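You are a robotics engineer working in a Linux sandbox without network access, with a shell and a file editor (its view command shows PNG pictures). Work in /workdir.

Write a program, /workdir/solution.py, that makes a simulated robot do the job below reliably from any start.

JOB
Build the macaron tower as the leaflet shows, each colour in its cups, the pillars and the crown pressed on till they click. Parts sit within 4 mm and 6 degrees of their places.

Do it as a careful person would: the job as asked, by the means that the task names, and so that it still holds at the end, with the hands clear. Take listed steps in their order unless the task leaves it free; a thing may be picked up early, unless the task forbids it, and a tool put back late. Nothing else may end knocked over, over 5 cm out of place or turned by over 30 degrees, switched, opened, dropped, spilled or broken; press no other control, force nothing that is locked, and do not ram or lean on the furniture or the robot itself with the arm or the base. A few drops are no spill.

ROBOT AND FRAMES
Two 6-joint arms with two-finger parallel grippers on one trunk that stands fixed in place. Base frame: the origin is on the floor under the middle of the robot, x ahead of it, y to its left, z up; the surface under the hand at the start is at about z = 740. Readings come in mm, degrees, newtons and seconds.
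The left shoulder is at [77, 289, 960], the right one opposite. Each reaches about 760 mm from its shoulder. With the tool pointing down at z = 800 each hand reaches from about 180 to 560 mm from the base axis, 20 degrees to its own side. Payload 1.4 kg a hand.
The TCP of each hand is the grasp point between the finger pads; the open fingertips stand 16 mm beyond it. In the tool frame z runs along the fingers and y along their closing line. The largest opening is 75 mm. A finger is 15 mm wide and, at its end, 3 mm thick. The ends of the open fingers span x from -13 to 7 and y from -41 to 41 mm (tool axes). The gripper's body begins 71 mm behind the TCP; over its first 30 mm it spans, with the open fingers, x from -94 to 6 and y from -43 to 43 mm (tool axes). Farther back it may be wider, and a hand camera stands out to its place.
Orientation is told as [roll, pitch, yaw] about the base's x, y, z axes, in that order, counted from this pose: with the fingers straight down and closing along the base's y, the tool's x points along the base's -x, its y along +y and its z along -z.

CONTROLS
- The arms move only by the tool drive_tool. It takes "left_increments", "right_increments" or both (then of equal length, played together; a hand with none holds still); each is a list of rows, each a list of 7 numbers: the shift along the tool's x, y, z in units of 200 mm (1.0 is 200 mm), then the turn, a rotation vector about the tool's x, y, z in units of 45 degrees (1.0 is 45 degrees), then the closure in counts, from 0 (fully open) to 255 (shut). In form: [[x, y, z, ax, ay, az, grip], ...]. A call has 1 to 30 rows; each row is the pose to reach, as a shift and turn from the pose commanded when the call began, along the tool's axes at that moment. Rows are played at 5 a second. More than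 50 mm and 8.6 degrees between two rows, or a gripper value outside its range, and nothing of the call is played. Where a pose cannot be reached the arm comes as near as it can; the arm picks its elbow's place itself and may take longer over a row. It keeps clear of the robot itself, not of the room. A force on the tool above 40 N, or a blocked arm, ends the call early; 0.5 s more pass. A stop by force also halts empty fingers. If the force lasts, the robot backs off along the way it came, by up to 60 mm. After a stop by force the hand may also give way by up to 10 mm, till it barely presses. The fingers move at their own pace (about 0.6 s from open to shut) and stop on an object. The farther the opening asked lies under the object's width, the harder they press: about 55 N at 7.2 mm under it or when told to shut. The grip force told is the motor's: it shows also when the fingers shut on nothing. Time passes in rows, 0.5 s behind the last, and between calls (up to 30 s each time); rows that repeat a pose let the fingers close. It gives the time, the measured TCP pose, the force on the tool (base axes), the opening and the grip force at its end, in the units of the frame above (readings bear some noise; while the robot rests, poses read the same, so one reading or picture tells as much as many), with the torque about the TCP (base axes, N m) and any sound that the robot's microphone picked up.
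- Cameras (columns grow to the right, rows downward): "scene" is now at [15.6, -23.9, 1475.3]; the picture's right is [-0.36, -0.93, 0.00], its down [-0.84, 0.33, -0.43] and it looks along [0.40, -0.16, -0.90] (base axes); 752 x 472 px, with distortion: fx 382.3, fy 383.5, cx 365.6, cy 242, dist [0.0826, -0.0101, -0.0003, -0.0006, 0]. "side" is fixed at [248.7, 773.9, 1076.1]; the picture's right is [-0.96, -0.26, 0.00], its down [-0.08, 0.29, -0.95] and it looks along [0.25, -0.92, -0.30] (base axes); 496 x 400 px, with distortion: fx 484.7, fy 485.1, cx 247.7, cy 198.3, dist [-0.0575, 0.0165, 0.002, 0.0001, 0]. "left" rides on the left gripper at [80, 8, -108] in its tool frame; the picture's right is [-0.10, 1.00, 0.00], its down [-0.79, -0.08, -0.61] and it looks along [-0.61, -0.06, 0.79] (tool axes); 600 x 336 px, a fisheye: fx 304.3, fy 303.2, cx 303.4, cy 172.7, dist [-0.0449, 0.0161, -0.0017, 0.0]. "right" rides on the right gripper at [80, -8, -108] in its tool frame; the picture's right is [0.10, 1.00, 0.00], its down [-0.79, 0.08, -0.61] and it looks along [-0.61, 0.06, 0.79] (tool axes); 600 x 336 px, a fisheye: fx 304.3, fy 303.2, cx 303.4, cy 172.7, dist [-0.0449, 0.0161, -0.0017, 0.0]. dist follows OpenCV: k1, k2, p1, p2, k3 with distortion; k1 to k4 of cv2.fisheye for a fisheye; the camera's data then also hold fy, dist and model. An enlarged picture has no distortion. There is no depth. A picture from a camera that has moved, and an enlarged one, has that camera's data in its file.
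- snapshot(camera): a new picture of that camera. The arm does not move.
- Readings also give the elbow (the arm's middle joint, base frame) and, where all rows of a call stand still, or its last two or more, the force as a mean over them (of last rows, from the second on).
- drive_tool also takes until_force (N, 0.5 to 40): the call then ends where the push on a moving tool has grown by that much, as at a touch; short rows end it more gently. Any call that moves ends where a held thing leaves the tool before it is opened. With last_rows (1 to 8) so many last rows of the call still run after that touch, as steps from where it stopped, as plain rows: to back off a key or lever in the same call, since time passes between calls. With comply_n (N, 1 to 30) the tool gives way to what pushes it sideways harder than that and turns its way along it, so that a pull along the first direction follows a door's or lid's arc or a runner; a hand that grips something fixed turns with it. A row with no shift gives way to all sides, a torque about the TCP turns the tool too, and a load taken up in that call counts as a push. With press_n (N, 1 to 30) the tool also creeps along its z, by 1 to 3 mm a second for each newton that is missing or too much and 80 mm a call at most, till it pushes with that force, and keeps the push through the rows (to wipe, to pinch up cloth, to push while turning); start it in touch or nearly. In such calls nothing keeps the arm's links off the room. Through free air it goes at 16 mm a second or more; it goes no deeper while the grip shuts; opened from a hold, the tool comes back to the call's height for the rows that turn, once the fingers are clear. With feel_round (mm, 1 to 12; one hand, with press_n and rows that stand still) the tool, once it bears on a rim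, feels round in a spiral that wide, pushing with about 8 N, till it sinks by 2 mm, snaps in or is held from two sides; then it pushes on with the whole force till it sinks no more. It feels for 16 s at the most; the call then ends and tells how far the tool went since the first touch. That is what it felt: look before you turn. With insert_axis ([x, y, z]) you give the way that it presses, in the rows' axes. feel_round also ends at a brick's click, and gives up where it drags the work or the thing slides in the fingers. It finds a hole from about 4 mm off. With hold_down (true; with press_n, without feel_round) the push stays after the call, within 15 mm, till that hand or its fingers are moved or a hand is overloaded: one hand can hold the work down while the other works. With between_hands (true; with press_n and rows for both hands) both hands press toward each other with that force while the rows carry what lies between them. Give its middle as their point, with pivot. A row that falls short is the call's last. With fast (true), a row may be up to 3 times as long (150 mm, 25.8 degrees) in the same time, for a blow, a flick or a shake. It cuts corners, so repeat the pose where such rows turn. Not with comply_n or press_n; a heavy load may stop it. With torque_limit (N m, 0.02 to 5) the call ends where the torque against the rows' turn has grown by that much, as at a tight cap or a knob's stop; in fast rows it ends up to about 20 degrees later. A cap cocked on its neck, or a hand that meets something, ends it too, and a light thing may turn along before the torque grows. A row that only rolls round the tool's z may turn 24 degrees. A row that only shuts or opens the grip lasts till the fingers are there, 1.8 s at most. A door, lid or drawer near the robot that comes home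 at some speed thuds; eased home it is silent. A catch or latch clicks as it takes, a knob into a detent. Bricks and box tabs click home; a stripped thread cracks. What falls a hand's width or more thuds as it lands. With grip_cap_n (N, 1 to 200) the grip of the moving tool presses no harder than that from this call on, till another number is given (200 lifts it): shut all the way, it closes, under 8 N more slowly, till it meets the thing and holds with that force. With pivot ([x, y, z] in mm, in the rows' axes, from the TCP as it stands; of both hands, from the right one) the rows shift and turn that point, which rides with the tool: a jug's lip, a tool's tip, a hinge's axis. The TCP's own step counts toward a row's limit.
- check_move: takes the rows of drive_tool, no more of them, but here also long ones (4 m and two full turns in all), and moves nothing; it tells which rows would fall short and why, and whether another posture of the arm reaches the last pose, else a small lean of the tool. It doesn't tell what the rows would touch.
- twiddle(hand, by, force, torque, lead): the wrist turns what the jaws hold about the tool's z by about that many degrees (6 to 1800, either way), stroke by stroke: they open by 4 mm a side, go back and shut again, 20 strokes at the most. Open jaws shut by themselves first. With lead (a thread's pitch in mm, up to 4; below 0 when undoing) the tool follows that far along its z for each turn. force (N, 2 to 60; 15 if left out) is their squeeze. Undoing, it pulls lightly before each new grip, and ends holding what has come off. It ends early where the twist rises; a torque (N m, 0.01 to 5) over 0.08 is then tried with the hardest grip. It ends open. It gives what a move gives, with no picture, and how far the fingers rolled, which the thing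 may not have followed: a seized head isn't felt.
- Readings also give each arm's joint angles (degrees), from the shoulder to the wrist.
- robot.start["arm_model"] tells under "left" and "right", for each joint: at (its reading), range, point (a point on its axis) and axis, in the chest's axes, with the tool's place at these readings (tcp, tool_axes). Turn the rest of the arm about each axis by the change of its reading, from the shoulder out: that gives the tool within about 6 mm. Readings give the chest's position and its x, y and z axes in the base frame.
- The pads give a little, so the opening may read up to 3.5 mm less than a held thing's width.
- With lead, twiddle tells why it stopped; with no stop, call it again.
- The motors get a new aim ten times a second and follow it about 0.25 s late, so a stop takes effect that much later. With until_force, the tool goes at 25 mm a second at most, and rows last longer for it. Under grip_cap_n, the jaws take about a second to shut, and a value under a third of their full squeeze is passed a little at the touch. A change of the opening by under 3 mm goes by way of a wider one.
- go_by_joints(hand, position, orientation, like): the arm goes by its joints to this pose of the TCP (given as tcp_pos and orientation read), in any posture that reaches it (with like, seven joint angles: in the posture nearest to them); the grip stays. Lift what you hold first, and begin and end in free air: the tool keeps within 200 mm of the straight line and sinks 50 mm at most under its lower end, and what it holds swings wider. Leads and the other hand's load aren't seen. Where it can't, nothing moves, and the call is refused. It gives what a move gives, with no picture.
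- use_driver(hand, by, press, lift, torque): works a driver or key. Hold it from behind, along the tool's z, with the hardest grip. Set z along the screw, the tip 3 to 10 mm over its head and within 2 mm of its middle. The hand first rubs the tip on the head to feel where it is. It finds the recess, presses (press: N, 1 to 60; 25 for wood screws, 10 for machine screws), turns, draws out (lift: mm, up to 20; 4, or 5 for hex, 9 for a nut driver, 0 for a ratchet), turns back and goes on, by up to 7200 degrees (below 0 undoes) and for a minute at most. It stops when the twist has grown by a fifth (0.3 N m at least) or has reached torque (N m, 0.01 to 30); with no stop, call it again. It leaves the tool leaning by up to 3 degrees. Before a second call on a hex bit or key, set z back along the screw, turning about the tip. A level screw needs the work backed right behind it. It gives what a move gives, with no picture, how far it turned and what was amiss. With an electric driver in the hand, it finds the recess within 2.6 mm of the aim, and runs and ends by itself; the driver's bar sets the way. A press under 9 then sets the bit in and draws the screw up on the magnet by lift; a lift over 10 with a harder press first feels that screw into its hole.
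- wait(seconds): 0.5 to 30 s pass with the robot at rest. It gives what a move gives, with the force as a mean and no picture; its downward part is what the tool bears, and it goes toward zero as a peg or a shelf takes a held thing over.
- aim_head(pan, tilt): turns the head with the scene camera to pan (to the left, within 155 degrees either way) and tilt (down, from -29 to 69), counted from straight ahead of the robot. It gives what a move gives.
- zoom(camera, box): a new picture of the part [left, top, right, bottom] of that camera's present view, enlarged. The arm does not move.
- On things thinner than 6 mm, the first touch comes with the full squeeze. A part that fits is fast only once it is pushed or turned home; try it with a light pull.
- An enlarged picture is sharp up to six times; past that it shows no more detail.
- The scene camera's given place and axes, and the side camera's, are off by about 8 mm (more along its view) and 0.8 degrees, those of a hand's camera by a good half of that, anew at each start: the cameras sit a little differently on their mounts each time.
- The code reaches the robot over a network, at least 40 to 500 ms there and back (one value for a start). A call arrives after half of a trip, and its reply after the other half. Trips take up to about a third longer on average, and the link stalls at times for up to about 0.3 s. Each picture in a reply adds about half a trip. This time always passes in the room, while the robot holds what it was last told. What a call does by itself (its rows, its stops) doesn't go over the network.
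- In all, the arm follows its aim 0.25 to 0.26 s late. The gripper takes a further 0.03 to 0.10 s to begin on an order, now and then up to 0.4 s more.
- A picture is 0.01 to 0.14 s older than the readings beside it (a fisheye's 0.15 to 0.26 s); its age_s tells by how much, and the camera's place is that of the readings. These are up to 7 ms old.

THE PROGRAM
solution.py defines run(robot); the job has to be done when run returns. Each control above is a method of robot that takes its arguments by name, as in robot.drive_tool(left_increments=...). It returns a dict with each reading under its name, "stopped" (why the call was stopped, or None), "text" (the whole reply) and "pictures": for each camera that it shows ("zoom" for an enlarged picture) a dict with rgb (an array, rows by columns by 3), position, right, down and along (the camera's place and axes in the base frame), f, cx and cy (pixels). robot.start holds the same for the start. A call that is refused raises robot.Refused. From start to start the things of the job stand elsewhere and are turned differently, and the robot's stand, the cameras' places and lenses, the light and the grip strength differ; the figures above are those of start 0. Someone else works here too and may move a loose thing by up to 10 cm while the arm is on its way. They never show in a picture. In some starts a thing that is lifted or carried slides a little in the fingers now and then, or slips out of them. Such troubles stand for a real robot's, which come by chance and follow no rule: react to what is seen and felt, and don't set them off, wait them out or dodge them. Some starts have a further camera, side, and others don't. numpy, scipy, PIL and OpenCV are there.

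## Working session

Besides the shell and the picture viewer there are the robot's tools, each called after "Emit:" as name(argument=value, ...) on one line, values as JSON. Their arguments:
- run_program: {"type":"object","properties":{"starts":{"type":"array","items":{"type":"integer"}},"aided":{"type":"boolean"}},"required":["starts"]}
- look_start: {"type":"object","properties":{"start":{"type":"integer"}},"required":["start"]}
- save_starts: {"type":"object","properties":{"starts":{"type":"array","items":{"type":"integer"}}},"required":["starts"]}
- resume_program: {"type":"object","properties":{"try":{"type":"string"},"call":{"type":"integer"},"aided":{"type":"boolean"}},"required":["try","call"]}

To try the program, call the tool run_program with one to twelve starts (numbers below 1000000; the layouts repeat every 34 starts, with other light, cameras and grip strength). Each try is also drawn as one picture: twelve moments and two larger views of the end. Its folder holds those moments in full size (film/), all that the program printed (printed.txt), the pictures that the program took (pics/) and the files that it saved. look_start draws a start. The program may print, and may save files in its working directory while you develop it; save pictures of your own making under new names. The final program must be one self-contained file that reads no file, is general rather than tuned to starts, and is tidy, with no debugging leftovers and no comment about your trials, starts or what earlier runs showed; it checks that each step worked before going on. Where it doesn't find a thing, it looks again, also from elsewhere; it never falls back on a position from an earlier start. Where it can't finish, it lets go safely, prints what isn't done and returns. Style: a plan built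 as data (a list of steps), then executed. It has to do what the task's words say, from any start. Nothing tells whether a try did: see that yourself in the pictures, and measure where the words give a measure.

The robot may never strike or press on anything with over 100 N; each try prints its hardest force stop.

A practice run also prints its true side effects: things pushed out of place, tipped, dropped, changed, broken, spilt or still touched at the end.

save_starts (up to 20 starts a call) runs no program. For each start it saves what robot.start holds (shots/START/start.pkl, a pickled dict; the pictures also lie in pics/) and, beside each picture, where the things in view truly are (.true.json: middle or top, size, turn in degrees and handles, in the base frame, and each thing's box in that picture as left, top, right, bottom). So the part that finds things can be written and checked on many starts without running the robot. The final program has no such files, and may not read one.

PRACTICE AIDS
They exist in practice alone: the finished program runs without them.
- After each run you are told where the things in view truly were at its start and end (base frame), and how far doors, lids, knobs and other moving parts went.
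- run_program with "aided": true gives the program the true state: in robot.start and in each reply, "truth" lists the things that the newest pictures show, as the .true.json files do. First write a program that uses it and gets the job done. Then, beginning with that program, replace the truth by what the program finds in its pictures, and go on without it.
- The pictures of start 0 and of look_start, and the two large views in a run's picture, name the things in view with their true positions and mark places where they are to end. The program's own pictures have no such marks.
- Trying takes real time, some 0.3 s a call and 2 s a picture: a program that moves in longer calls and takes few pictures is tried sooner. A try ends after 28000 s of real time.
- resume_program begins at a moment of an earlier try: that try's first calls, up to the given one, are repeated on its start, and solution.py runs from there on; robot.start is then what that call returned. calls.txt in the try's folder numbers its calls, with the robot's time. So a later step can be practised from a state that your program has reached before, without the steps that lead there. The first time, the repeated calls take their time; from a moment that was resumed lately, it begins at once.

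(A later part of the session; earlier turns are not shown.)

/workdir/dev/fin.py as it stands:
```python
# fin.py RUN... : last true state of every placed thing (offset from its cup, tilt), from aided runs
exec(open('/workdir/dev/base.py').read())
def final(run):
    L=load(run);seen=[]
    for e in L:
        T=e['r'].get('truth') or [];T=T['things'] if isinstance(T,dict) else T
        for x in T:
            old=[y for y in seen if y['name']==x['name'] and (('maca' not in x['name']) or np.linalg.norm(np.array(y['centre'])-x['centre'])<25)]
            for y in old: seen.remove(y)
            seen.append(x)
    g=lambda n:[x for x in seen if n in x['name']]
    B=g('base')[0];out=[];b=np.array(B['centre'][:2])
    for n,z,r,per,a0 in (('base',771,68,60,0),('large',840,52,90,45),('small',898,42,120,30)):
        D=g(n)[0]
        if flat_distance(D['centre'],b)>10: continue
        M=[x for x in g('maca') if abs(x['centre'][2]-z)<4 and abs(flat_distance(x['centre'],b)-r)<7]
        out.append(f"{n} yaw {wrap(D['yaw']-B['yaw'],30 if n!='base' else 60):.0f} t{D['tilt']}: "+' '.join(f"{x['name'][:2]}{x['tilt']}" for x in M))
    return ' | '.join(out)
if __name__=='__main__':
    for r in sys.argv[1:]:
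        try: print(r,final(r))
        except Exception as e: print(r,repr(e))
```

```bash
cd /workdir && cat src/40_room.py
```

```text
# ---------------------------------------------------------------------------------------------- the room

TRAY_HALF, TRAY_FLOOR, TRAY_RIM = np.array([180.0, 107.0]), 4.0, 13.0
LEAFLET_HALF_WIDTH, LEAFLET_DEPTH, LEAFLET_HEIGHT = 210.0, 157.0, 252.0
CELL, MAP_CORNER, MAP_SHAPE = 3.0, np.array([120.0, -950.0]), (270, 500)


@dataclass(eq=False)
class Thing:
    name: str
    pose: Pose
    host: "Thing" = None      # the part of the tower that it has been put on

    @property
    def shape(self):
        return SHAPES[self.name]

    @property
    def built(self):
        return self.name == "base" or self.host is not None

    def pieces(self):
        return pieces_of(self.name, self.pose)

    def cylinders(self):
        """Upright cylinders (x, y, radius, bottom, top) that cover it."""
        found = []
        for solid in self.shape.solids:
            radius, ends = max(r for r, _ in solid), self.pose.at([UP * solid[0][1], UP * solid[-1][1]])
            rise = radius * np.sin(np.radians(self.pose.tilt))
            found.append([*ends.mean(0)[:2], radius + flat_distance(*ends) / 2, ends[:, 2].min() - rise,
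                          ends[:, 2].max() + rise])
        return found


def gap(across, upward):
    """The distance from a solid, given the distances from its side and from its top or bottom."""
    return np.where((across > 0) & (upward > 0), np.hypot(across, upward), np.maximum(across, upward))


def gap_to_stand(points):
    return gap(np.maximum(points[:, 0] - STAND_FRONT, np.abs(points[:, 1]) - STAND_HALF_WIDTH), points[:, 2] - STAND_TOP)


class Room:
    """What is known of the things on the table, and of what the arms must not touch."""

    def __init__(self):
        self.things = []
        self.tray = self.leaflet = self.table = self.table_half = None
        self.unexplored_top = TABLE + 110

    def all(self, name):
        return [thing for thing in self.things if thing.name == name]

    def one(self, name):
        found = self.all(name)
        if not found:
            raise Trouble(f"the {name} is not to be seen")
        return found[0]

    def loose(self, name):
        return [thing for thing in self.all(name) if not thing.built]

    @property
    def deck(self):
        """The tower's top plate."""
        return max((thing for thing in self.things if thing.built and thing.shape.colour == "white"),
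                   key=lambda thing: thing.pose.p[2])

    @property
    def twist(self):
        """How far the top plate is turned from the way that the leaflet shows."""
        return wrap(self.deck.pose.yaw - self.one("base").pose.yaw)

    def outside_tray(self, points):
        return np.max(np.abs(self.tray.local(points)[..., :2]) - TRAY_HALF, axis=-1)

    def outside_table(self, points):
        return np.max(np.abs(self.table.local(points)[..., :2]) - self.table_half, axis=-1)

    @property
    def levels(self):
        """The heights at which loose things may lie."""
        return [TABLE] + [thing.pose.p[2] + thing.shape.floor for thing in self.things if thing.built and thing.shape.cups]

    def ground(self, point):
        """The height of what a thing at a point stands on."""
        floors = [thing.pose.p[2] + thing.shape.floor for thing in self.things
                  if thing.built and thing.shape.cups and flat_distance(thing.pose.p, point) < thing.shape.radius]
        return max([TABLE + (TRAY_FLOOR if self.tray and self.outside_tray(point) < 0 else 0)]
                   + [z for z in floors if z < point[2] + 9])

    def gap_to_leaflet(self, points):
        if not self.leaflet:
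            return np.full(len(points), np.inf)
        x, y, height = self.leaflet.local(points).T
        before = (height * LEAFLET_DEPTH - x * LEAFLET_HEIGHT) / np.hypot(LEAFLET_DEPTH, LEAFLET_HEIGHT)
        beside = np.abs(y) - LEAFLET_HALF_WIDTH if self.table else before
        return gap(beside, np.maximum(before, height - LEAFLET_HEIGHT))

    def is_in_sight(self, eye, point):
        """Whether neither the robot's stand nor the leaflet lies between an eye and a point."""
        line = np.linspace(eye, point + 10 * UP, 30)
        return gap_to_stand(line).min() > 8 and not (self.table and self.gap_to_leaflet(line).min() < 0)

    def around(self, point, but=()):
        """The pieces of the things that stand near a point."""
        return [piece for thing in self.things if thing not in but and flat_distance(thing.pose.p, point) < 220
                for piece in thing.pieces()]

    def obstacles(self, things):
        """A function that gives each sphere's distance from the furniture and the given things."""
        cylinders = np.array([c for thing in things for c in thing.cylinders()])

        def distances(points):
            places, z = points[:, :3], points[:, 2]
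            gaps = [z - self.unexplored_top, np.hypot(places[:, 0], places[:, 1]) - MAST_RADIUS, gap_to_stand(places),
                    self.gap_to_leaflet(places) - 3]
            if len(cylinders):
                across = np.hypot(places[:, :1] - cylinders[:, 0], places[:, 1:2] - cylinders[:, 1]) - cylinders[:, 2]
                gaps.append(gap(across, np.maximum(cylinders[:, 3] - z[:, None], z[:, None] - cylinders[:, 4])).min(1))
            if self.tray:
                outside = self.outside_tray(places)
                gaps += [gap(outside, z - TABLE - TRAY_FLOOR), gap(np.abs(outside + 5) - 5, z - TABLE - TRAY_RIM)]
            if self.table:
                x, y, _ = self.table.local(places).T
                gaps += [self.table_half[0] + 15 - x, self.table_half[1] + 40 + y]
            return np.min(gaps, axis=0) - points[:, 3]

        return distances


def map_of(view, image, z):
    """An image of the view, laid out on a map of the level z; and where the view shows that level."""
    cells = np.moveaxis(np.indices(MAP_SHAPE), 0, -1) * CELL + MAP_CORNER
    points = np.concatenate([cells, np.full(MAP_SHAPE + (1,), z)], -1)
    pixels = view.project(points).astype(np.float32)
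    visible = cv2.remap(cv2.dilate(view.hand_mask, np.ones((7, 7), np.uint8)), pixels, None, cv2.INTER_NEAREST, borderValue=1) == 0
    visible &= np.linalg.norm(points - view.camera.p, axis=-1) < 2.2 * (view.camera.p[2] - z)
    return cv2.remap(image, pixels, None, cv2.INTER_LINEAR) * visible, visible


def table_map(views):
    """A map of the table's level: 1 where some view shows the bare table, -1 where only something else."""
    likeness, visible = zip(*(map_of(view, view.likeness("table") * (view.value > 45), TABLE) for view in views))
    return np.where(np.max(likeness, axis=0) > 0.5, 1, -1).astype(np.float32) * np.any(visible, axis=0)


def peaks_of(image, least, spacing):
    """Where the image is at its highest, as (row, column), the highest first."""
    peaks = np.argwhere((image == cv2.dilate(image, np.ones((2 * spacing + 1,) * 2, np.uint8))) & (image > least))
    return peaks[np.argsort(-image[tuple(peaks.T)])]


def match_pattern(chart, points, signs, yaws):
    """The level pose at which points with the given signs agree best with the map, and how well (up to 1)."""
    size = int(np.linalg.norm(points, axis=1).max() / CELL) + 2
    chart, best = cv2.GaussianBlur(chart, (0, 0), 0.8), (None, -1.0)
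    for yaw in yaws:
        kernel = np.zeros((2 * size + 1,) * 2, np.float32)
        cells = np.round(points @ about_z(yaw)[:2, :2].T / CELL).astype(int) + size
        np.add.at(kernel, tuple(cells.T), signs / len(signs))
        scores = cv2.filter2D(chart, -1, kernel, borderType=cv2.BORDER_CONSTANT)
        cell = np.unravel_index(scores.argmax(), scores.shape)
        if scores[cell] > best[1]:
            best = Pose([*(np.array(cell) * CELL + MAP_CORNER), TABLE], about_z(yaw)), float(scores[cell])
    return best


def find_outline_on_table(chart, low, high, yaws, open_behind=False):
    """Finds a rectangle that covers the table, from low to high in its own axes."""
    points = np.moveaxis(np.mgrid[low[0] - 12:high[0] + 12:2, low[1] - 12:high[1] + 12:2], 0, -1).reshape(-1, 2) + 1
    outside = np.max(np.maximum(low - points, points - high), axis=1)
    keep = (outside > -12) & (points[:, 0] < (high[0] - 12 if open_behind else np.inf))
    pose, _ = match_pattern(chart, points[keep], np.sign(outside[keep]), yaws)
    return match_pattern(chart, points[keep], np.sign(outside[keep]), pose.yaw + np.arange(-2, 2.1, 0.5))


def find_furniture(room, views):
    """Finds the table, and on it the tray and the leaflet."""
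    chart = table_map(views)
    bare = cv2.morphologyEx((chart > 0).astype(np.uint8), cv2.MORPH_OPEN, np.ones((4, 4), np.uint8))
    _, labels, stats, _ = cv2.connectedComponentsWithStats(cv2.dilate(bare, np.ones((7, 7), np.uint8)))
    cells = np.argwhere((labels == 1 + stats[1:, cv2.CC_STAT_AREA].argmax()) & (bare > 0))
    middle, size, yaw = cv2.minAreaRect((cells * CELL + MAP_CORNER).astype(np.float32))
    room.table = Pose([*middle, TABLE], about_z(wrap(yaw, 90)))
    room.table_half = np.array(sorted(size)) / 2
    room.tray, tray_score = find_outline_on_table(chart, -TRAY_HALF, TRAY_HALF, np.arange(-90, 90, 4))
    room.leaflet, leaflet_score = find_outline_on_table(
        chart, np.array([0, -LEAFLET_HALF_WIDTH]), np.array([90, LEAFLET_HALF_WIDTH]), np.arange(-32, 33, 4), True)
    return min(tray_score, leaflet_score)


# ---------------------------------------------------------------------------------------------- finding things

def plate_guesses(view, name, blocked):
    """Poses at which a plate's cups would lie on gold rings of the picture."""
    shape, cups = SHAPES[name], np.array(cup_places(name))
    radius = np.hypot(*np.mgrid[-9:10, -9:10]) * CELL
    on_ring, inside = (radius > CUP_INNER) & (radius < CUP_OUTER), radius < CUP_INNER - 4
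    gold, _ = map_of(view, np.clip(view.likeness("gold"), 0, 1) * (blocked == 0), TABLE + shape.floor + 2)
    scores = cv2.filter2D(gold, -1, on_ring / on_ring.sum() - inside / inside.sum())
    rings = np.array([[*(cell * CELL + MAP_CORNER), TABLE + shape.floor] for cell in peaks_of(scores, 0.22, 8)[:30]])
    chord, ranked = flat_distance(*cups[:2]), []
    for a, b in itertools.permutations(rings, 2):
        if abs(flat_distance(a, b) / chord - 1) < 0.2:
            axes = about_z(heading(b - a) - heading(cups[1] - cups[0]))
            pose = Pose((a + b) / 2 - axes @ cups[:2].mean(0), axes)
            offs = np.linalg.norm(pose.at(cups)[:, None] - rings, axis=-1)
            matched = offs.min(1) < 18
            ranked.append((matched.sum(), pose, cups[matched], view.project(rings[offs.argmin(1)[matched]])))
    for count, pose, points, pixels in sorted(ranked, key=lambda entry: -entry[0])[:3]:
        if count >= max(2, len(cups) - 3):
            change = least_squares(lambda x: np.r_[(view.project(pose.nudged(x).at(points)) - pixels).ravel(),
                                                   x[:3] / 15, x[3:] / [2, 2, 10]], np.zeros(6)).x
            yield pose.nudged(change)


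def blob_guesses(view, name, blocked):
    """Poses at which a macaron or a gold part would stand on thick patches of its colour."""
    shape, room = SHAPES[name], view.hand.room
    mask = cv2.morphologyEx((view.likeness(shape.colour) > 0.55).astype(np.uint8), cv2.MORPH_CLOSE,
                            np.ones((3, 3), np.uint8))
    depth = cv2.GaussianBlur(cv2.distanceTransform(mask * (blocked == 0), cv2.DIST_L2, 5), (0, 0), 1.5)
    heights = [16] if name in FLAVOURS else np.arange(shape.solids[0][-1][1], 15, -18)
    levels = room.levels if name in FLAVOURS else [TABLE]
    for (row, column), height, level in itertools.product(peaks_of(depth, 2.5, 5), heights, levels):
        point = view.on_level([column, row], level + height)
        foot = point - height * UP
        if (flat_distance(point, view.camera.p) < 650 and 7 < depth[row, column] / view.scale(point) < 30
                and abs(room.ground(foot) - level) < 9):
            yield Pose(foot)


def guesses(room, view, name, but=()):
    """Poses at which the picture may show such a part, leaving out the things that are known."""
    colour = SHAPES[name].colour
    alike = {colour} if name in FLAVOURS else {"white"}
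    blocked = view.hidden([piece for thing in room.things if thing not in but and thing.shape.colour in alike
                           for piece in thing.pieces()])
    found = (plate_guesses if colour == "white" else blob_guesses)(view, name, blocked)
    return [guess for guess in found if room.is_in_sight(view.camera.p, guess.p)]


def filled(view, name, pose, others):
    """The share of a part's visible inside that has its colour."""
    pieces = [Piece(name, MACARON[-3:], pose, pose.p[2])] if name in FLAVOURS else pieces_of(name, pose)
    mask = np.zeros(view.shape, np.uint8)
    for piece in pieces:
        view.paint(mask, piece.borders(view))
    hidden = view.hidden(view.far_to_near(pieces[:1] + others), pieces[0])
    inside = (cv2.erode(mask, np.ones((3, 3), np.uint8)) > 0) & (hidden == 0)
    colour = SHAPES[name].colour
    return np.sum(view.measure(colour, view.rgb[inside])[0] > 1.3 * least_likeness(colour)) / max(inside.sum(), 1)


def test_guess(room, view, name, guess, reach, but=()):
    """Fits a part that stands near the guess. Gives the fit, and how well it agrees with the picture (up to 1)."""
    others = room.around(guess.p, but)
    level = Pose([*guess.p[:2], room.ground(guess.p)], about_z(guess.yaw))
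    fit = fit_part(view, name, level, [10, 10, 2.5, 1, 1, 8], others, reach)
    if abs(fit.pose.p[2] - level.p[2]) > 15 or not fit.count:
        return fit, 0.0
    return fit, fit.share * (fit.share if SHAPES[name].colour == "white" else filled(view, name, fit.pose, others))


def examine(room, views, name, guess, source):
    """Tests a guess in the view that it came from, then in the nearest others. Gives the pose, and a score that
    is positive where the thing is there."""
    fits, score, evidence = [], 0.0, 0.0
    for view in sorted(views, key=lambda view: (view is not source, np.linalg.norm(view.camera.p - guess.p))):
        if view.shows(guess.p) and evidence < 4:
            fit, quality = test_guess(room, view, name, guess, 6.0 if fits else 9.0)
            seen = min(fit.visible / 70, 1.0)
            score += (quality - 0.45) * seen * min(view.scale(guess.p), 1.0)
            evidence += seen
            if quality > 0.55 and seen > 0.35:
                fits.append((fit.count * view.scale(guess.p) ** 2, fit.pose))
                guess = fits[0][1]
        if not fits:
            return guess, -1.0
    weights = [weight for weight, _ in fits]
    pose = guess.nudged(np.average([guess.change_to(pose) for _, pose in fits], axis=0, weights=weights))
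    return Pose([*pose.p[:2], room.ground(pose.p)], about_z(pose.yaw)), score


def missing(room):
    """The names of the things that the plan needs and that have not been found."""
    needed = Counter(["base"] + [step[1] for step in PLAN])
    return needed - Counter(thing.name for thing in room.things)


def is_vacant(room, name, pose, but=()):
    if room.table and room.outside_table(pose.p) > 10:
        return False
    return all(flat_distance(pose.p, thing.pose.p) > thing.shape.radius + SHAPES[name].radius - 10
               for thing in room.things if abs(thing.pose.p[2] - pose.p[2]) < 11 and thing not in but)


def find_missing(room, views):
    """Adds to the room whichever of the missing things the views show. A part is sought after those that it
    could be taken for a piece of."""
    for group in (("base",), ("large tier",), ("small tier",), FLAVOURS + ("crown", "long pillar"), ("short pillar",)):
        found = []
        for name in (name for name in group if missing(room)[name]):
            settled = []
            for view, guess in ((view, guess) for view in views for guess in guesses(room, view, name)):
                if is_vacant(room, name, guess) and all(flat_distance(guess.p, place) > 22 for place in settled):
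                    pose, score = examine(room, views, name, guess, view)
                    found.append((score, name, pose))
                    if score > 0.3:
                        settled.append(pose.p)
                    if score > 0.5 and SHAPES[name].colour == "white":
                        break
        for score, name, pose in sorted(found, key=lambda entry: -entry[0]):
            if score > 0.08 and missing(room)[name] and is_vacant(room, name, pose):
                room.things.append(Thing(name, pose))


def sight(room, view, thing, spread, reach=6.0):
    """The fit of a thing near where it is thought to be."""
    return fit_part(view, thing.name, thing.pose, spread, room.around(thing.pose.p, [thing]), reach)


def review(room, view):
    """Takes note of loose things near the hand that have been moved."""
    unconfirmed = [thing for thing in room.things if not thing.built and thing is not view.hand.load
                   and flat_distance(thing.pose.p, view.tool.p) < 280
                   and not (view.shows(thing.pose.p) and sight(room, view, thing, [5, 5, 2, 1, 1, 4]).good)]
    for name in {thing.name for thing in unconfirmed}:
        for guess in guesses(room, view, name, unconfirmed):
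            thing = min((thing for thing in unconfirmed if thing.name == name),
                        key=lambda thing: flat_distance(thing.pose.p, guess.p), default=None)
            if thing and flat_distance(thing.pose.p, guess.p) < 140 and is_vacant(room, name, guess, [thing]):
                fit, quality = test_guess(room, view, name, guess, 9.0, [thing])
                if quality > 0.75 and fit.count > 30 and view.scale(guess.p) > 0.8:
                    if flat_distance(thing.pose.p, fit.pose.p) > 20 or flat_distance(fit.pose.p, view.tool.p) < 40:
                        thing.pose = upright(fit.pose)
                    unconfirmed.remove(thing)


def sight_tower(room, view, start=None):
    """Corrects the tower's place, and how its top plate is turned. Tells whether the picture showed them."""
    deck, tower = room.deck, [thing for thing in room.things if thing.built]
    parts = [thing for thing in tower if thing.pose.p[2] >= deck.pose.p[2] or thing.shape.colour == "gold"]
    level = deck.pose.shifted((TABLE - room.one("base").pose.p[2]) * UP) if start is None else start
    pieces = [piece.moved(level @ deck.pose.inverse()) for part in parts for piece in part.pieces()]
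    for reach in (4.0, 10.0):
        fit = fit_outline(view, pieces, level, [reach, reach, 2.5, 0.3, 0.3, reach], room.around(deck.pose.p, parts), reach)
        if fit.good and fit.count > 50 and abs(fit.pose.p[2] - level.p[2]) < 10:
            motion, shift = upright(fit.pose) @ deck.pose.inverse(), fit.pose.p - deck.pose.p
            for thing in tower:
                thing.pose = motion @ thing.pose if deck in (thing, thing.host) else thing.pose.shifted(shift)
            return True
    return False


def seek_tower(room, view):
    """Finds the tower where it has been shifted on the table."""
    base, deck, rim = room.one("base"), room.deck, SHAPES["base"].radius
    points = np.vstack([circle(60)[:, :2] * (rim + off) for off in (-14, -7, 9, 16)])
    cells = np.moveaxis(np.indices(MAP_SHAPE), 0, -1) * CELL + MAP_CORNER
    chart = table_map([view]) * (np.linalg.norm(cells - base.pose.p[:2], axis=-1) < rim + 140)
    place, _ = match_pattern(chart, points, np.sign(np.linalg.norm(points, axis=1) - rim), [0])
    return any(sight_tower(room, view, Pose(deck.pose.p + place.p - base.pose.p, about_z(deck.pose.yaw + twist)))
               for twist in (0, 12, -12, 24, -24))
```

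```bash
cd /workdir && cat src/60_survey.py; for s in 4 7 8 9 13 15; do echo == $s; grep -c TROUBLE runs/031_start$s/notes.txt; grep -h "TROUBLE\|UNTWIST\|FIND TOWER\|SEARCH\|FINISHED" runs/031_start$s/notes.txt | cut -c1-150; done; python3 dev/fin.py 031_start4 031_start7 031_start8 031_start9 031_start13 031_start15 | cut -c1-220
```

```text
# ---------------------------------------------------------------------------------------------- getting to know the room

FINGER_BOX = [170, 60, 430, 320]
ROLLS = (0, 45, -45, 90, -90)
FIRST_LOOKS = ((250, -230, 1010, 0, 0), (300, -330, 1030, -10, 15), (230, -100, 1020, -20, 5))
SURVEY = {"right": ((310, -20), (330, -520), (560, -620)), "left": ((600, 90), (330, 100), (340, 290), (600, 290))}
SEARCH = {"right": ((330, -20), (330, -250), (330, -520), (560, -620), (520, -350), (540, -60)),
          "left": ((330, 100), (600, 90), (340, 290), (600, 290))}


def colour_cast(view):
    """How far the camera shifts tints, told by the table's."""
    samples, cast = tints(view.rgb[(view.value > 50) & (view.hand_mask == 0)]) - TINT["table"], view.hand.cast
    for width in (0.17, 0.1, 0.06, 0.06):
        near = samples[np.linalg.norm(samples - cast, axis=1) < width]
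        cast = np.median(near, axis=0) if len(near) else cast
    return cast


def sight_base(view):
    for guess in plate_guesses(view, "base", view.hand_mask):
        fit = fit_part(view, "base", guess, [30, 30, 30, 9, 9, 9], reach=5.0)
        if fit.share > 0.7 and fit.count > 180:
            return fit
    return None


def sightings_of(room, views):
    """Each thing's place in each view that shows it well."""
    for view, thing in itertools.product(views, room.things):
        if view.shows(thing.pose.p):
            spread = [30, 30, 30, 9, 9, 9] if thing.shape.colour == "white" else [30, 30, 30, 1, 1, 1]
            fit = sight(room, view, thing, spread, 8.0)
            if fit.share > 0.7 and fit.count > (120 if thing.shape.colour == "white" else 32):
                yield view, thing, fit


def calibrate(room, sightings, views):
    """Fits the arms' errors and the things' places so that all sightings agree and show things standing level."""
    hands = list({view.hand.name: view.hand for view, _, _ in sightings}.values())
    things = list({id(thing): thing for _, thing, _ in sightings}.values())
    size = len(ERRORS_LIKELY)
    data = []
    for view, thing, fit in sightings:
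        white = thing.shape.colour == "white"
        floor = [0.7, 0.7, 0.7, 0.2, 0.2, 0.15] if white else [1, 1, 1, 2, 2, 90]
        doubt = np.linalg.inv(fit.information + 1e-4 * np.eye(6)) + np.diag(floor) ** 2
        sight = unit(fit.pose.p - view.camera.p)
        doubt[:3, :3] += np.outer(sight, sight) * (0.004 if white else 0.03) ** 2 * np.sum((fit.pose.p - view.camera.p) ** 2)
        data.append((view, thing, view.tool.inverse() @ fit.pose, np.linalg.inv(np.linalg.cholesky(doubt))))
    for width in (30, 6, 3, 3):
        slopes = {}
        for view in views:
            view.place()
            nudged = (true_pose(view.hand.name, view.joints, view.hand.errors + way) for way in 0.01 * np.eye(size))
            slopes[id(view)] = np.array([view.tool.change_to(pose) for pose in nudged]).T / 0.01
        spread = np.r_[np.tile(ERRORS_SPREAD, len(hands)), np.tile([100, 100, 100, 100], len(things))]
        spread[size * len(hands) + 2::4] = [1.5 if thing.name in FLAVOURS else 0.3 for thing in things]
        matrix = [np.diag(1 / spread)]
        misses = [np.r_[np.concatenate([ERRORS_LIKELY - hand.errors for hand in hands]),
                        np.ravel([[0, 0, room.ground(t.pose.p) - t.pose.p[2], 0] for t in things])] / spread]
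        for view, thing, relative, weight in data:
            pose, slope = view.tool @ relative, slopes[id(view)]
            yaw = pose.yaw - wrap(pose.yaw - thing.pose.yaw, 360 / max(len(thing.shape.cups), 1))
            miss = weight @ pose.change_to(Pose(thing.pose.p, about_z(yaw)))
            row = np.zeros((6, len(spread)))
            first = size * hands.index(view.hand)
            row[:, first:first + size] = slope
            row[:3, first:first + size] += np.cross(np.radians(slope[3:].T), pose.p - view.tool.p).T
            row[[0, 1, 2, 5], size * len(hands) + 4 * things.index(thing) + np.arange(4)] = -1
            trust = (1 + miss @ miss / width ** 2) ** -0.5
            matrix.append(trust * weight @ row)
            misses.append(trust * miss)
        change = np.linalg.lstsq(np.vstack(matrix), np.concatenate(misses), rcond=None)[0]
        for index, hand in enumerate(hands):
            hand.errors = hand.errors + change[size * index:size * (index + 1)]
        for thing, (x, y, z, yaw) in zip(things, change[size * len(hands):].reshape(-1, 4)):
            thing.pose = thing.pose.nudged([x, y, z, 0, 0, yaw])
    for view in views:
        view.place()


def viewpoints(hand, point, distances, rolls=(0,), pitches=(0, 12, 25), margin=30):
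    """Free poses from which the hand sees a point, with their joint angles."""
    bearing, clear = heading(point - SHOULDER[hand.name]), hand.clearance()
    for distance, pitch, roll, swing in itertools.product(distances, pitches, rolls, (0, 25, -25)):
        pose = hand.pose_to_see(point, distance, tool_axes(bearing + swing, pitch, roll))
        q = hand.joints_for(pose, 8.0)
        if (q is not None and q[2] > 35 and pose.p[0] > 190 and hand.room.is_in_sight(pose.at(hand.mount.p), point)
                and clear(q) > margin):
            yield pose, q


def look_at(hand, point, distances=(380, 320, 450, 540), rolls=ROLLS):
    """Takes a picture of a point from wherever the hand can get to; None where it cannot."""
    for roll in rolls:
        for pose, _ in viewpoints(hand, point, distances, (roll,)):
            hand.travel(pose)
            return hand.look()
    return None


def prepare(hand, sightings, views):
    """Calibrates a hand's camera and, by sightings of the base, its arm."""
    room = hand.room
    if room.things:
        poses = [pose for pose, _ in viewpoints(hand, room.one("base").pose.p, (400, 460, 540), pitches=(15, 30, 40))]
    else:
        poses = [Pose([x, y, z], tool_axes(bearing, pitch)) for x, y, z, bearing, pitch in FIRST_LOOKS]
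    for index, pose in enumerate(poses[:5]):
        hand.travel(pose)
        if index == 0:
            hand.mount, error = fit_mount(hand.look(FINGER_BOX), hand.mount)
            if error > 2:
                raise Trouble(f"the {hand.name} camera does not show the fingers")
        view = hand.look()
        hand.cast = colour_cast(view)
        views.append(view)
        fit = sight_base(view)
        if fit:
            break
    else:
        raise Trouble("the base is not to be seen")
    if not room.things:
        room.things.append(Thing("base", Pose([*fit.pose.p[:2], TABLE], about_z(fit.pose.yaw))))
        room.leaflet = Pose([fit.pose.p[0] + 90, 0, TABLE])
    base = room.one("base")
    sightings.append((view, base, fit))
    calibrate(room, sightings, views)
    options = list(viewpoints(hand, base.pose.p, (260, 330, 400, 480), (-85, -45, 0, 45, 85), (-12, 5, 22, 38)))
    visited = [view.joints]
    for _ in range(min(len(options), 5)):
        visited.append(max((q for _, q in options), key=lambda q: min(
            np.linalg.norm((q - other) * [1.5, 1, 1, 1, 1.5, 0.4]) for other in visited)))
    for q in sorted(visited[1:], key=lambda q: q[5]):
        hand.follow(hand.route(q))
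        views.append(hand.look())
        fit = sight_base(views[-1])
        if fit:
            sightings.append((views[-1], base, fit))
    calibrate(room, sightings, views)


def map_out(room, views):
    """Finds everything that the views show. The things found refine the calibration, and with that the small
    ones are sought afresh."""
    for _ in range(3):
        find_furniture(room, views)
        room.things = [thing for thing in room.things if thing.shape.colour == "white"]
        find_missing(room, views)
        calibrate(room, list(sightings_of(room, views)), views)
    find_furniture(room, views)
    room.unexplored_top = TABLE


def survey(room, right, left):
    """Calibrates both hands and finds everything on the table."""
    sightings, views = [], []
    left.park()
    for hand in right, left:
        prepare(hand, sightings, views)
        views += filter(None, [look_at(hand, np.array([x, y, TABLE])) for x, y in SURVEY[hand.name]])
        hand.park()
    map_out(room, views)


== 4
4
[147]   !! TROUBLE in attempt : the pink macaron sits askew
[415]   !! TROUBLE in take : the fingers did not close on the small tier
[444]   !! TROUBLE in take : something is under the right hand
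[463]   !! TROUBLE in sight_load : the small tier does not show between the fingers
[591] FINISHED
== 7
2
[82]   !! TROUBLE in locate : the right hand finds no free way
[152]   !! TROUBLE in attempt : the yellow macaron sits askew
[420] FINISHED
== 8
1
[196]   !! TROUBLE in attempt : the yellow macaron sits askew
[529] FINISHED
== 9
3
[100]   !! TROUBLE in attempt : the pink macaron sits askew
[194]   !! TROUBLE in attempt : the yellow macaron sits askew
[237]   !! TROUBLE in take : the large tier has been moved
[535] FINISHED
== 13
1
[82]   !! TROUBLE in attempt : the yellow macaron sits askew
[445] FINISHED
== 15
5
[127]   !! TROUBLE in attempt : the yellow macaron sits askew
[183]   !! TROUBLE in attempt : the yellow macaron sits askew
[221]   !! TROUBLE in sight_load : the long pillar does not show between the fingers
[225]   !! TROUBLE in sight_load : the long pillar does not show between the fingers
[248]   !! TROUBLE in take : the large tier has been moved
[430]  UNTWIST -5.427794556801189
[465]  UNTWIST -2.907464537537095
[524] FINISHED
031_start4 base yaw 0 t0: pi0 ye1 pi1 ye1 pi0 ye0 | large yaw 0 t0: gr0 br0 gr0 br0 | small yaw 1 t0: pu0 pu0 pu0
031_start7 base yaw 0 t0: pi0 ye0 pi4 ye0 pi0 ye1 | large yaw 0 t0: gr0 br0 gr0 br0 | small yaw -1 t0: pu0 pu0 pu0
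031_start8 base yaw 0 t0: pi0 ye0 pi0 ye0 pi0 ye0 | large yaw 0 t0: gr0 br0 gr0 br0 | small yaw -1 t0: pu0 pu0 pu0
031_start9 base yaw 0 t0: pi0 ye0 pi0 ye0 pi0 ye0 | large yaw 0 t0: gr0 br0 gr0 br0 | small yaw 0 t0: pu0 pu0 pu0
031_start13 base yaw 0 t0: pi0 ye0 pi1 ye0 pi0 ye0 | large yaw -2 t0: gr0 br0 gr0 br0 | small yaw 0 t0: pu0 pu0 pu0
031_start15 base yaw 0 t0: pi0 ye1 pi0 ye0 pi1 ye0 | large yaw 0 t0: gr0 br0 gr0 br0 | small yaw -2 t0: pu0 pu0 pu0
```

```bash
cd /workdir && grep -n "STEP" runs/031_start5/notes.txt | head -12; awk '/STEP 5/{f=1} f' runs/031_start5/notes.txt | head -50 | cut -c1-170; ls runs/031_start5 | head -20
```

```text
1:[46] STEP 0 ('fill', 'pink', 'base', 0) t 97.3
16:[63] STEP 1 ('fill', 'yellow', 'base', 60) t 159.5
34:[86] STEP 2 ('fill', 'pink', 'base', 120) t 200.2
50:[105] STEP 3 ('fill', 'yellow', 'base', 180) t 235.9
85:[154] STEP 4 ('fill', 'pink', 'base', 240) t 343.1
126:[204] STEP 5 ('fill', 'yellow', 'base', 300) t 445.3
[204] STEP 5 ('fill', 'yellow', 'base', 300) t 445.3
[204]  take yellow [621.7 222.3 739.3] left lean 20 cost 6.0 -> [327.  20. 744.]
[207]   located yellow [ 3.3 -4.3 -0.9 -0.3]
[209]   settled 1 [-1.6 -0.4 -1.5]
[210]   touch [-2.1 -0.7 -1.2 -0.   0.4 -0. ] F [1.  0.1 1.7]
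[211]   settled 0 [-0.1 -0.4  2.2]
[212]   touch [-1.6 -0.  -1.9  0.2  0.2 -0.1] F [ 0.6 -0.6  0.9]
[213]   jaw 0 [-3.7  1.  -3.6]
[213]   !! TROUBLE in take : the fingers did not close on the yellow
[214]   jaw 40 [-2.8 -0.1 -3.9]
[215]  take yellow [625.  218.1 738.4] left lean 30 cost 9.0 -> [327.  20. 744.]
[216]   jaw 55.0 [-0.2 -0.4 -1.4]
[218]   located yellow [ 2.4  7.  -0.  -0.3]
[221]   settled 2 [-1.  -0.7 -0.5]
[222]   touch [-0.7  0.8  0.3 -0.1 -0.2  0.1] F [-0.5  0.5  0.9]
[223]   jaw 0 [-2.3 -1.3 -3. ]
[223]   !! TROUBLE in take : the fingers did not close on the yellow
[224]   jaw 40 [ 0.4 -0.8 -0.3]
[225]  take yellow [627.4 225.1 738.4] left lean 30 cost 9.4 -> [327.  20. 744.]
[226]   jaw 55.0 [0.8 0.  0.2]
[227]   located yellow [ 3.6 -0.4 -0.4  0.9]
[229]   settled 0 [ 0.3  1.2 -0.1]
[230]   touch [-0.5 -0.8 -0.5  0.1  0.1 -0.1] F [-0.3  0.   0.8]
[231]   jaw 0 [-0.4  0.1 -1.3]
[231]   !! TROUBLE in take : the fingers did not close on the yellow
[232]   jaw 40 [ 0.8 -0.1 -0.5]
[233]  take yellow [631.  224.7 738. ] left lean 45 cost 10.9 -> [327.  20. 744.]
[234]   jaw 55.0 [0.2 0.3 1.1]
[235]   located yellow [ 3.3  2.5 -1.2  0.2]
[237]   settled 0 [-0.8  1.1 -0. ]
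[238]   touch [ 0.5  0.3 -0.2 -0.   0.2  0. ] F [-3.4 -0.2  2.4]
[239]   jaw 0 [ 0.7 -0.4  1.1]
[239]   !! TROUBLE in take : the fingers did not close on the yellow
[240]   jaw 40 [ 0.9 -0.3  0.5]
[241]  take yellow [634.4 227.3 736.8] left lean 38 cost 13.6 -> [327.  20. 744.]
[242]   jaw 55.0 [ 0.9 -0.3  0.5]
[244]   located yellow [ 8.9  9.2  0.1 -0.5]
[244]   !! TROUBLE in take : the yellow has been moved
[244]  take yellow [643.3 236.5 736.9] left lean 49 cost 14.8 -> [327.  20. 744.]
[246]   located yellow [-1.4  0.  -0.2  0.9]
[248]   settled 1 [-0.1 -1.  -0.8]
[249]   touch [ 0.1 -0.9  1.3  0.1 -0.3 -0. ] F [ 0.1  1.  -0.6]
[250]   jaw 0 [-1.2 -0.1 -1.1]
[250]   !! TROUBLE in take : the fingers did not close on the yellow
[251]   jaw 40 [-1.5  0.2 -1.9]
[252]  take yellow [641.9 236.6 736.8] left lean 49 cost 24.9 -> [327.  20. 744.]
[253]   jaw 55.0 [ 0.4 -0.3 -0.2]
[256]   located yellow [ 4.1 -7.  -1.1  0. ]
[261]   settled 4 [ 3.9 -1.8 10.1]
[262]   touch [12.3 -5.2 17.9 -1.1 -3.7 -0. ] F [ 0.9 -0.2 -1. ]
calls.txt
film
film.png
log.pkl
notes.txt
pics
printed.txt
solution.py
states.pkl
views.pkl
```

```bash
cd /workdir && cat src/30_view.py
```

```text
# ---------------------------------------------------------------------------------------------- pictures

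# Tints as (log red/green, log blue/green), with the table's own tint as the point of reference.
TINT = {name: np.array(tint) for name, tint in {
    "table": (-0.15, 0.10), "white": (0.03, -0.08), "gold": (0.25, -0.83), "pink": (0.50, 0.12),
    "yellow": (0.14, -0.84), "green": (-0.22, -0.56), "brown": (0.35, -0.31), "purple": (0.25, 0.37),
    "blue": (-0.42, 0.21)}.items()}
GOLDEN = {"gold", "yellow", "brown"}


def least_likeness(colour):
    """Gold mirrors what is round it, and so may look faint."""
    return 0.15 if colour == "gold" else 0.3


def finger_outline(opening):
    """The two fingers' outlines as the hand camera sees them, in tool axes."""
    one = np.array([(7, 16.0, -32), (7, 12.7, -24), (7, 9.3, -16), (7, 6.8, -8), (7, 5.5, 0), (7, 4.15, 8),
                    (7, 2.85, 15), (7, 2.4, 16), (7, 0, 16), (-2.5, 0, 16), (-6.2, 0, 13), (-10.9, 0, 8),
                    (-17.7, 0, 0), (-24.7, 0, -10), (-30.9, 0, -20), (-37.3, 0, -30)]) + [0, opening / 2, 0]
    return one, one * [1, -1, 1]


def tints(rgb):
    logs = np.log(rgb + 4)
    return np.stack([logs[..., 0] - logs[..., 1], logs[..., 2] - logs[..., 1]], -1)


class View:
    """A hand camera's picture, with the camera's calibrated pose."""

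    def __init__(self, picture, hand):
        self.hand, self.joints, self.opening = hand, hand.joints, hand.opening
        self.place()
        self.focal = np.array([picture["f"], picture.get("fy", picture["f"])])
        self.centre = np.array([picture["cx"], picture["cy"]])
        self.bend = picture["dist"] if picture.get("model") == "fisheye" else None
        self.rgb = cv2.GaussianBlur(picture["rgb"].astype(np.float32), (0, 0), 0.8)
        self.shape = self.rgb.shape[:2]
        self.hand_mask = self.mask_hand()

    @property
    def value(self):
        return self.rgb.max(-1)

    def place(self):
        self.tool = self.hand.pose_at(self.joints)
        self.camera = self.tool @ self.hand.mount

    def fisheye_gain(self, angle):
        return 1 + sum(k * angle ** (2 * i + 2) for i, k in enumerate(self.bend))

    def project(self, points, camera=None):
        local = (camera or self.camera).local(points)
        if self.bend is None:
            return local[..., :2] / np.maximum(local[..., 2:], 1.0) * self.focal + self.centre
        off = np.hypot(local[..., 0], local[..., 1]) + 1e-9
        angle = np.minimum(np.arctan2(off, local[..., 2]), 1.6)
        return local[..., :2] * (angle * self.fisheye_gain(angle) / off)[..., None] * self.focal + self.centre

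    def rays(self, pixels):
        xy = (np.asarray(pixels, float) - self.centre) / self.focal
        if self.bend is None:
            return unit(np.concatenate([xy, np.ones_like(xy[..., :1])], -1)) @ self.camera.R.T
        angle = bent = np.linalg.norm(xy, axis=-1, keepdims=True) + 1e-9
        for _ in range(5):
            angle = bent / self.fisheye_gain(angle)
        return np.concatenate([xy * np.sin(angle) / bent, np.cos(angle)], -1) @ self.camera.R.T

    def on_level(self, pixels, z):
        rays = self.rays(pixels)
        return self.camera.p + rays * (z - self.camera.p[2]) / np.minimum(rays[..., 2:], -1e-3)

    def shows(self, point):
        column, row = self.project(point)
        return (0 < column < self.shape[1] and 0 < row < self.shape[0]
                and flat_distance(point, self.camera.p) < 2.2 * (self.camera.p[2] - point[2])
                and self.hand.room.is_in_sight(self.camera.p, point))

    def scale(self, point):
        """Pixels for each mm at a point."""
        across = unit(np.cross(point - self.camera.p, self.camera.R[:, 1]))
        return float(np.linalg.norm(self.project(point + across) - self.project(point)))

    def sample(self, image, pixels, outside=0.0):
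        return map_coordinates(image, [pixels[..., 1], pixels[..., 0]], order=1, cval=outside, output=float)

    def measure(self, colour, rgb):
        """Two measures of a colour. The likeness is 1 on that colour, 0 on white or on the table and less on other
        colours. The strength grows in step with the colour's share of a pixel, so it is true to edges."""
        origin = TINT["table" if colour in ("blue", "white") else "white"]
        span = np.linalg.norm(TINT[colour] - origin)
        way, origin = (TINT[colour] - origin) / span, origin + self.hand.cast
        offset = tints(rgb) - origin
        aside = np.maximum(np.abs(offset @ [way[1], -way[0]]) - 0.2 * span, 0)
        likeness = np.maximum(np.minimum(offset @ way, span) - aside, -0.5 * span) / span
        return likeness, ((rgb[..., ::2] + 4) * np.exp(-origin) - rgb[..., 1:2] - 4) @ way

    def likeness(self, colour):
        return self.measure(colour, self.rgb)[0].astype(np.float32)

    def mask_hand(self):
        mask, margin = np.zeros(self.shape, np.uint8), self.focal[0] / 110
        for side, outline in zip((1, -1), finger_outline(self.opening)):
            root = np.array([(-48, 0, -45), (-60, 0, -60), (7, 0, -60), (7, 30, -60), (7, 27, -46)])
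            root = (root + [0, self.opening / 2, 0]) * [1, side, 1]
            self.paint(mask, [self.project(self.tool.at(np.vstack([outline, root])))], margin)
        palm = [(7, y, -56) for y in np.linspace(-62, 62, 9)] + [(30, y, -100) for y in np.linspace(62, -62, 9)]
        self.paint(mask, [self.project(self.tool.at(palm))], margin)
        mask[self.value < 10] = 1
        return mask

    def paint(self, mask, borders, margin=0.0, value=1):
        """Marks the area between the borders, and a margin of so many pixels round it."""
        borders = [np.round(np.clip(border, -4000, 4000)).astype(np.int32) for border in borders]
        cv2.fillPoly(mask, borders, value)
        if margin > 0.5:
            cv2.polylines(mask, borders, True, value, 2 * round(margin))

    def far_to_near(self, pieces):
        """The pieces in an order in which each may cover those before it."""
        plates = sorted((piece for piece in pieces if piece.is_plate), key=lambda plate: -plate.radius)

        def key(piece):
            foot = next((plate for plate in plates if flat_distance(plate.pose.p, piece.pose.p) < plate.radius), piece)
            return -flat_distance(self.camera.p, foot.pose.p), piece.level, -flat_distance(self.camera.p, piece.pose.p)

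        return sorted(pieces, key=key)

    def hidden(self, scene=(), piece=None):
        """Where a piece of a scene cannot be made out: behind the hand or other pieces, or before its like."""
        mask, in_front = np.zeros(self.shape, np.uint8), piece is None
        for other in scene:
            if other is piece:
                in_front = True
            elif in_front or other.colour == piece.colour or {other.colour, piece.colour} <= GOLDEN:
                doubt = 0.5 if other.solid is RING or piece and np.array_equal(other.pose.p, piece.pose.p) else 1.5
                self.paint(mask, other.borders(self), doubt * self.focal[0] / np.linalg.norm(other.pose.p - self.camera.p))
            else:
                self.paint(mask, other.borders(self), 0, 0)
        return mask | self.hand_mask


# ---------------------------------------------------------------------------------------------- outlines

@functools.lru_cache(maxsize=None)
def cloud(solid):
    ring = circle(96 if solid[0][0] > 50 else 48)
    return np.vstack([ring * radius + UP * z for radius, z in solid])


class Piece:
    """One solid of a part, or the ring of one of its cups."""

    def __init__(self, colour, solid, pose, level):
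        self.colour, self.solid, self.pose, self.level = colour, solid, pose, level
        self.points, self.radius, self.drawn = pose.at(cloud(solid)), max(r for r, _ in solid), None
        self.is_plate = self.radius > 50

    def moved(self, motion):
        return Piece(self.colour, self.solid, motion @ self.pose, self.level)

    def hole(self, view):
        """The edge of what shows through a ring, and the ring's outward directions there."""
        eye, ways = self.pose.local(view.camera.p), circle(32)
        steep = ways @ eye - CUP_INNER > eye[2] * (CUP_LIP - CUP_INNER) / CUP_HEIGHT
        return self.pose.at(np.where(steep[:, None], ways * CUP_LIP + UP * CUP_HEIGHT, ways * CUP_INNER)), ways

    def borders(self, view):
        if self.drawn is None:
            self.drawn = [cv2.convexHull(view.project(self.points).astype(np.float32))[:, 0]]
            if self.solid is RING:
                self.drawn.append(view.project(self.hole(view)[0]))
        return self.drawn

    def edges(self, view):
        """Points along its edges, and the edges' outward normals in the picture."""
        count = 36 if self.solid is RING else 96 if self.is_plate else 72 if self.solid is MACARON else 48
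        points, normals = silhouette(view, self.points, count)
        if self.solid is not RING:
            return points, normals
        inner, ways = self.hole(view)
        tangents = unit(view.project(inner + np.cross(UP, ways) @ self.pose.R.T) - view.project(inner))
        return np.vstack([points, inner]), np.vstack([normals, tangents[:, ::-1] * [1, -1]])


def pieces_of(name, pose):
    shape, level = SHAPES[name], pose.p[2]
    pieces = [Piece("gold" if solid[0][0] < 10 else shape.colour, solid, pose, level + solid[0][1])
              for solid in shape.solids]
    if shape.colour == "white":
        pieces += [Piece("gold", RING, pose @ Pose(middle), level + 0.5) for middle in cup_places(name)]
    return pieces


def cup_places(name):
    shape = SHAPES[name]
    return [toward(angle) * shape.cup_circle + UP * shape.floor for angle in shape.cups]


def silhouette(view, points, count):
    """Points along the outline of a convex cloud, and the outline's outward normals in the picture."""
    pixels = view.project(points)
    order = cv2.convexHull(pixels.astype(np.float32), returnPoints=False)[:, 0]
    order = np.r_[order, order[0]]
    length = np.r_[0, np.cumsum(np.linalg.norm(np.diff(pixels[order], axis=0), axis=1))]
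    at = np.linspace(0, length[-1], count, endpoint=False)

    def along(values, where):
        return np.stack([np.interp(where % (length[-1] + 1e-9), length, v) for v in values[order].T], -1)

    step = length[-1] / count / 3
    tangents = unit(along(pixels, at + step) - along(pixels, at - step))
    normals = tangents[:, ::-1] * [1, -1]
    if np.sum(normals * (along(pixels, at) - pixels.mean(0))) < 0:
        normals = -normals
    return along(points, at), normals


def find_edges(view, colour, pixels, normals, reach, hidden):
    """Looks along each normal for the place where the colour ends. Gives the offsets, and which can be seen
    and which were found."""
    steps = np.arange(-reach - 3, reach + 3.1, 0.5)
    line = pixels[:, None] + steps[:, None] * normals[:, None]
    like, strength = view.measure(colour, np.stack([view.sample(view.rgb[..., k], line) for k in range(3)], -1))
    blocked = view.sample(hidden, line, 1.0) > 0
    slope = strength[:, 3:-5] - strength[:, 5:-3]
    usable = (like[:, :-8] > np.maximum(like[:, 8:] + 0.25, least_likeness(colour))) & ~blocked[:, 4:-4] & ~blocked[:, 8:]
    steps = steps[4:-4]
    merit = slope / (np.abs(strength[:, :-8]) + 10) * (1 - 0.3 * (steps / steps[-1]) ** 2)
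    peaks = (slope[:, 1:-1] >= slope[:, :-2]) & (slope[:, 1:-1] >= slope[:, 2:])
    usable[:, 1:-1] &= peaks
    best = np.argmax(np.where(usable, merit, -1)[:, 1:-1], axis=1) + 1
    rows = np.arange(len(best))
    before, peak, after = (slope[rows, best + k] for k in (-1, 0, 1))
    offsets = steps[best] + 0.5 * np.clip(0.5 * (before - after) / (before - 2 * peak + after - 1e-9), -1, 1)
    return offsets, ~blocked[:, blocked.shape[1] // 2], usable[rows, best]


def trace_edges(view, pieces, others, reach):
    """For each point on the pieces' edges: the point, its normal, how far off the picture has that edge, whether
    it ought to show, whether it does, and whether it is a ring's."""
    found, scene = [], view.far_to_near(pieces + others)
    for piece in pieces:
        if piece.colour != "white" or piece.is_plate:
            points, normals = piece.edges(view)
            offsets, visible, shown = find_edges(view, piece.colour, view.project(points), normals, reach,
                                                 view.hidden(scene, piece))
            keep = shown | (piece.colour != "white")
            found.append([v[keep] for v in (points, normals, offsets, visible, shown,
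                                            np.full(len(points), piece.solid is RING))])
    return [np.concatenate(values) for values in zip(*found)]


@dataclass
class Fit:
    pose: Pose
    visible: int = 0              # how many of the outline's points ought to show
    count: int = 0                # at how many of them an edge lies
    information: np.ndarray = None

    @property
    def share(self):
        return self.count / max(self.visible, self.count, 1)

    @property
    def good(self):
        return self.share > 0.6 and self.count > 14


def fit_outline(view, pieces, guess, spread, others=(), reach=5.0, axes=np.eye(3)):
    """Moves pieces that stand at a guessed pose onto the picture's edges. spread says how far the place (3) and
    the turn (3) may lie from the guess, along the given axes; the other pieces stay where they are."""
    scale, pose, fit = view.scale(guess.p), guess, Fit(guess)
    noise = 0.5 + 0.25 * scale
    root = block_diag(axes, axes, 1) / np.maximum(np.r_[spread, 0.4], 1e-3)
    prior = root @ root.T
    for span in (reach, reach, reach / 2, 1.5, 1.2):
        motion = pose @ guess.inverse()
        moved = [piece.moved(motion) for piece in pieces]
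        points, normals, offsets, visible, shown, ring = trace_edges(view, moved, list(others), max(2.0, span * scale))
        if shown.sum() < 10:
            return Fit(guess, visible.sum())
        points, normals, offsets = points[shown], normals[shown], offsets[shown]
        pixels, local = view.project(points), pose.local(points)
        slopes = np.stack([np.sum((view.project(pose.nudged(0.01 * way).at(local)) - pixels) * normals, 1) / 0.01
                           for way in np.eye(6)] + [ring[shown]], -1)
        pull = prior @ np.r_[pose.change_to(guess), 0]
        change = np.zeros(7)
        for width in (4, 2, 1, 1, 1):
            weights = 1 / (1 + ((offsets - slopes @ change) / (width * noise)) ** 2) / (2 * noise) ** 2
            information = slopes.T @ (slopes * weights[:, None])
            change = np.linalg.solve(information + prior, slopes.T @ (weights * offsets) + pull)
        pose = pose.nudged(change)
        count = int(np.sum(np.abs(offsets - slopes @ change) < 1.6 * noise))
        information = information[:6, :6] - np.outer(information[6, :6], information[6, :6]) / (information + prior)[6, 6]
        fit = Fit(pose, visible.sum(), count, information)
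    return fit


def fit_part(view, name, guess, spread, others=(), reach=5.0, axes=np.eye(3)):
    return fit_outline(view, pieces_of(name, guess), guess, spread, others, reach, axes)


def nominal_mount(hand):
    side = SIDE[hand]
    along, right = unit(np.array([-0.609, 0.0605 * side, 0.791])), np.array([0.0975 * side, 0.995, 0.0])
    right = unit(right - along * (right @ along))
    return Pose([80, -8 * side, -108], np.array([right, np.cross(along, right), along]).T)


def fit_mount(view, mount):
    """The camera's true place on the hand, from where the open fingers show; and the fit's error in pixels."""
    dark = view.value < np.mean(np.percentile(view.value, [12, 70]))
    distance = np.where(dark, 0.5 - distance_transform_edt(dark), distance_transform_edt(~dark) - 0.5)
    distance = cv2.GaussianBlur(distance, (0, 0), 0.7)
    points = np.vstack([np.linspace(a, b, 4, endpoint=False) for outline in finger_outline(view.opening)
                        for a, b in zip(outline, outline[1:])])

    def misses(change):
        return view.sample(distance, view.project(points, mount.nudged(change)), 10.0)

    grid = (np.r_[shift, 0, 0, 0] for shift in itertools.product(range(-12, 13, 3), repeat=3))
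    start = min(grid, key=lambda change: np.minimum(np.abs(misses(change)), 10).sum())
    change = least_squares(lambda x: np.r_[misses(x) / 2, x[:3] / 5, x[3:] / 0.08], start,
                           loss="soft_l1", f_scale=0.5).x
    return mount.nudged(change), float(np.median(np.abs(misses(change))))
```

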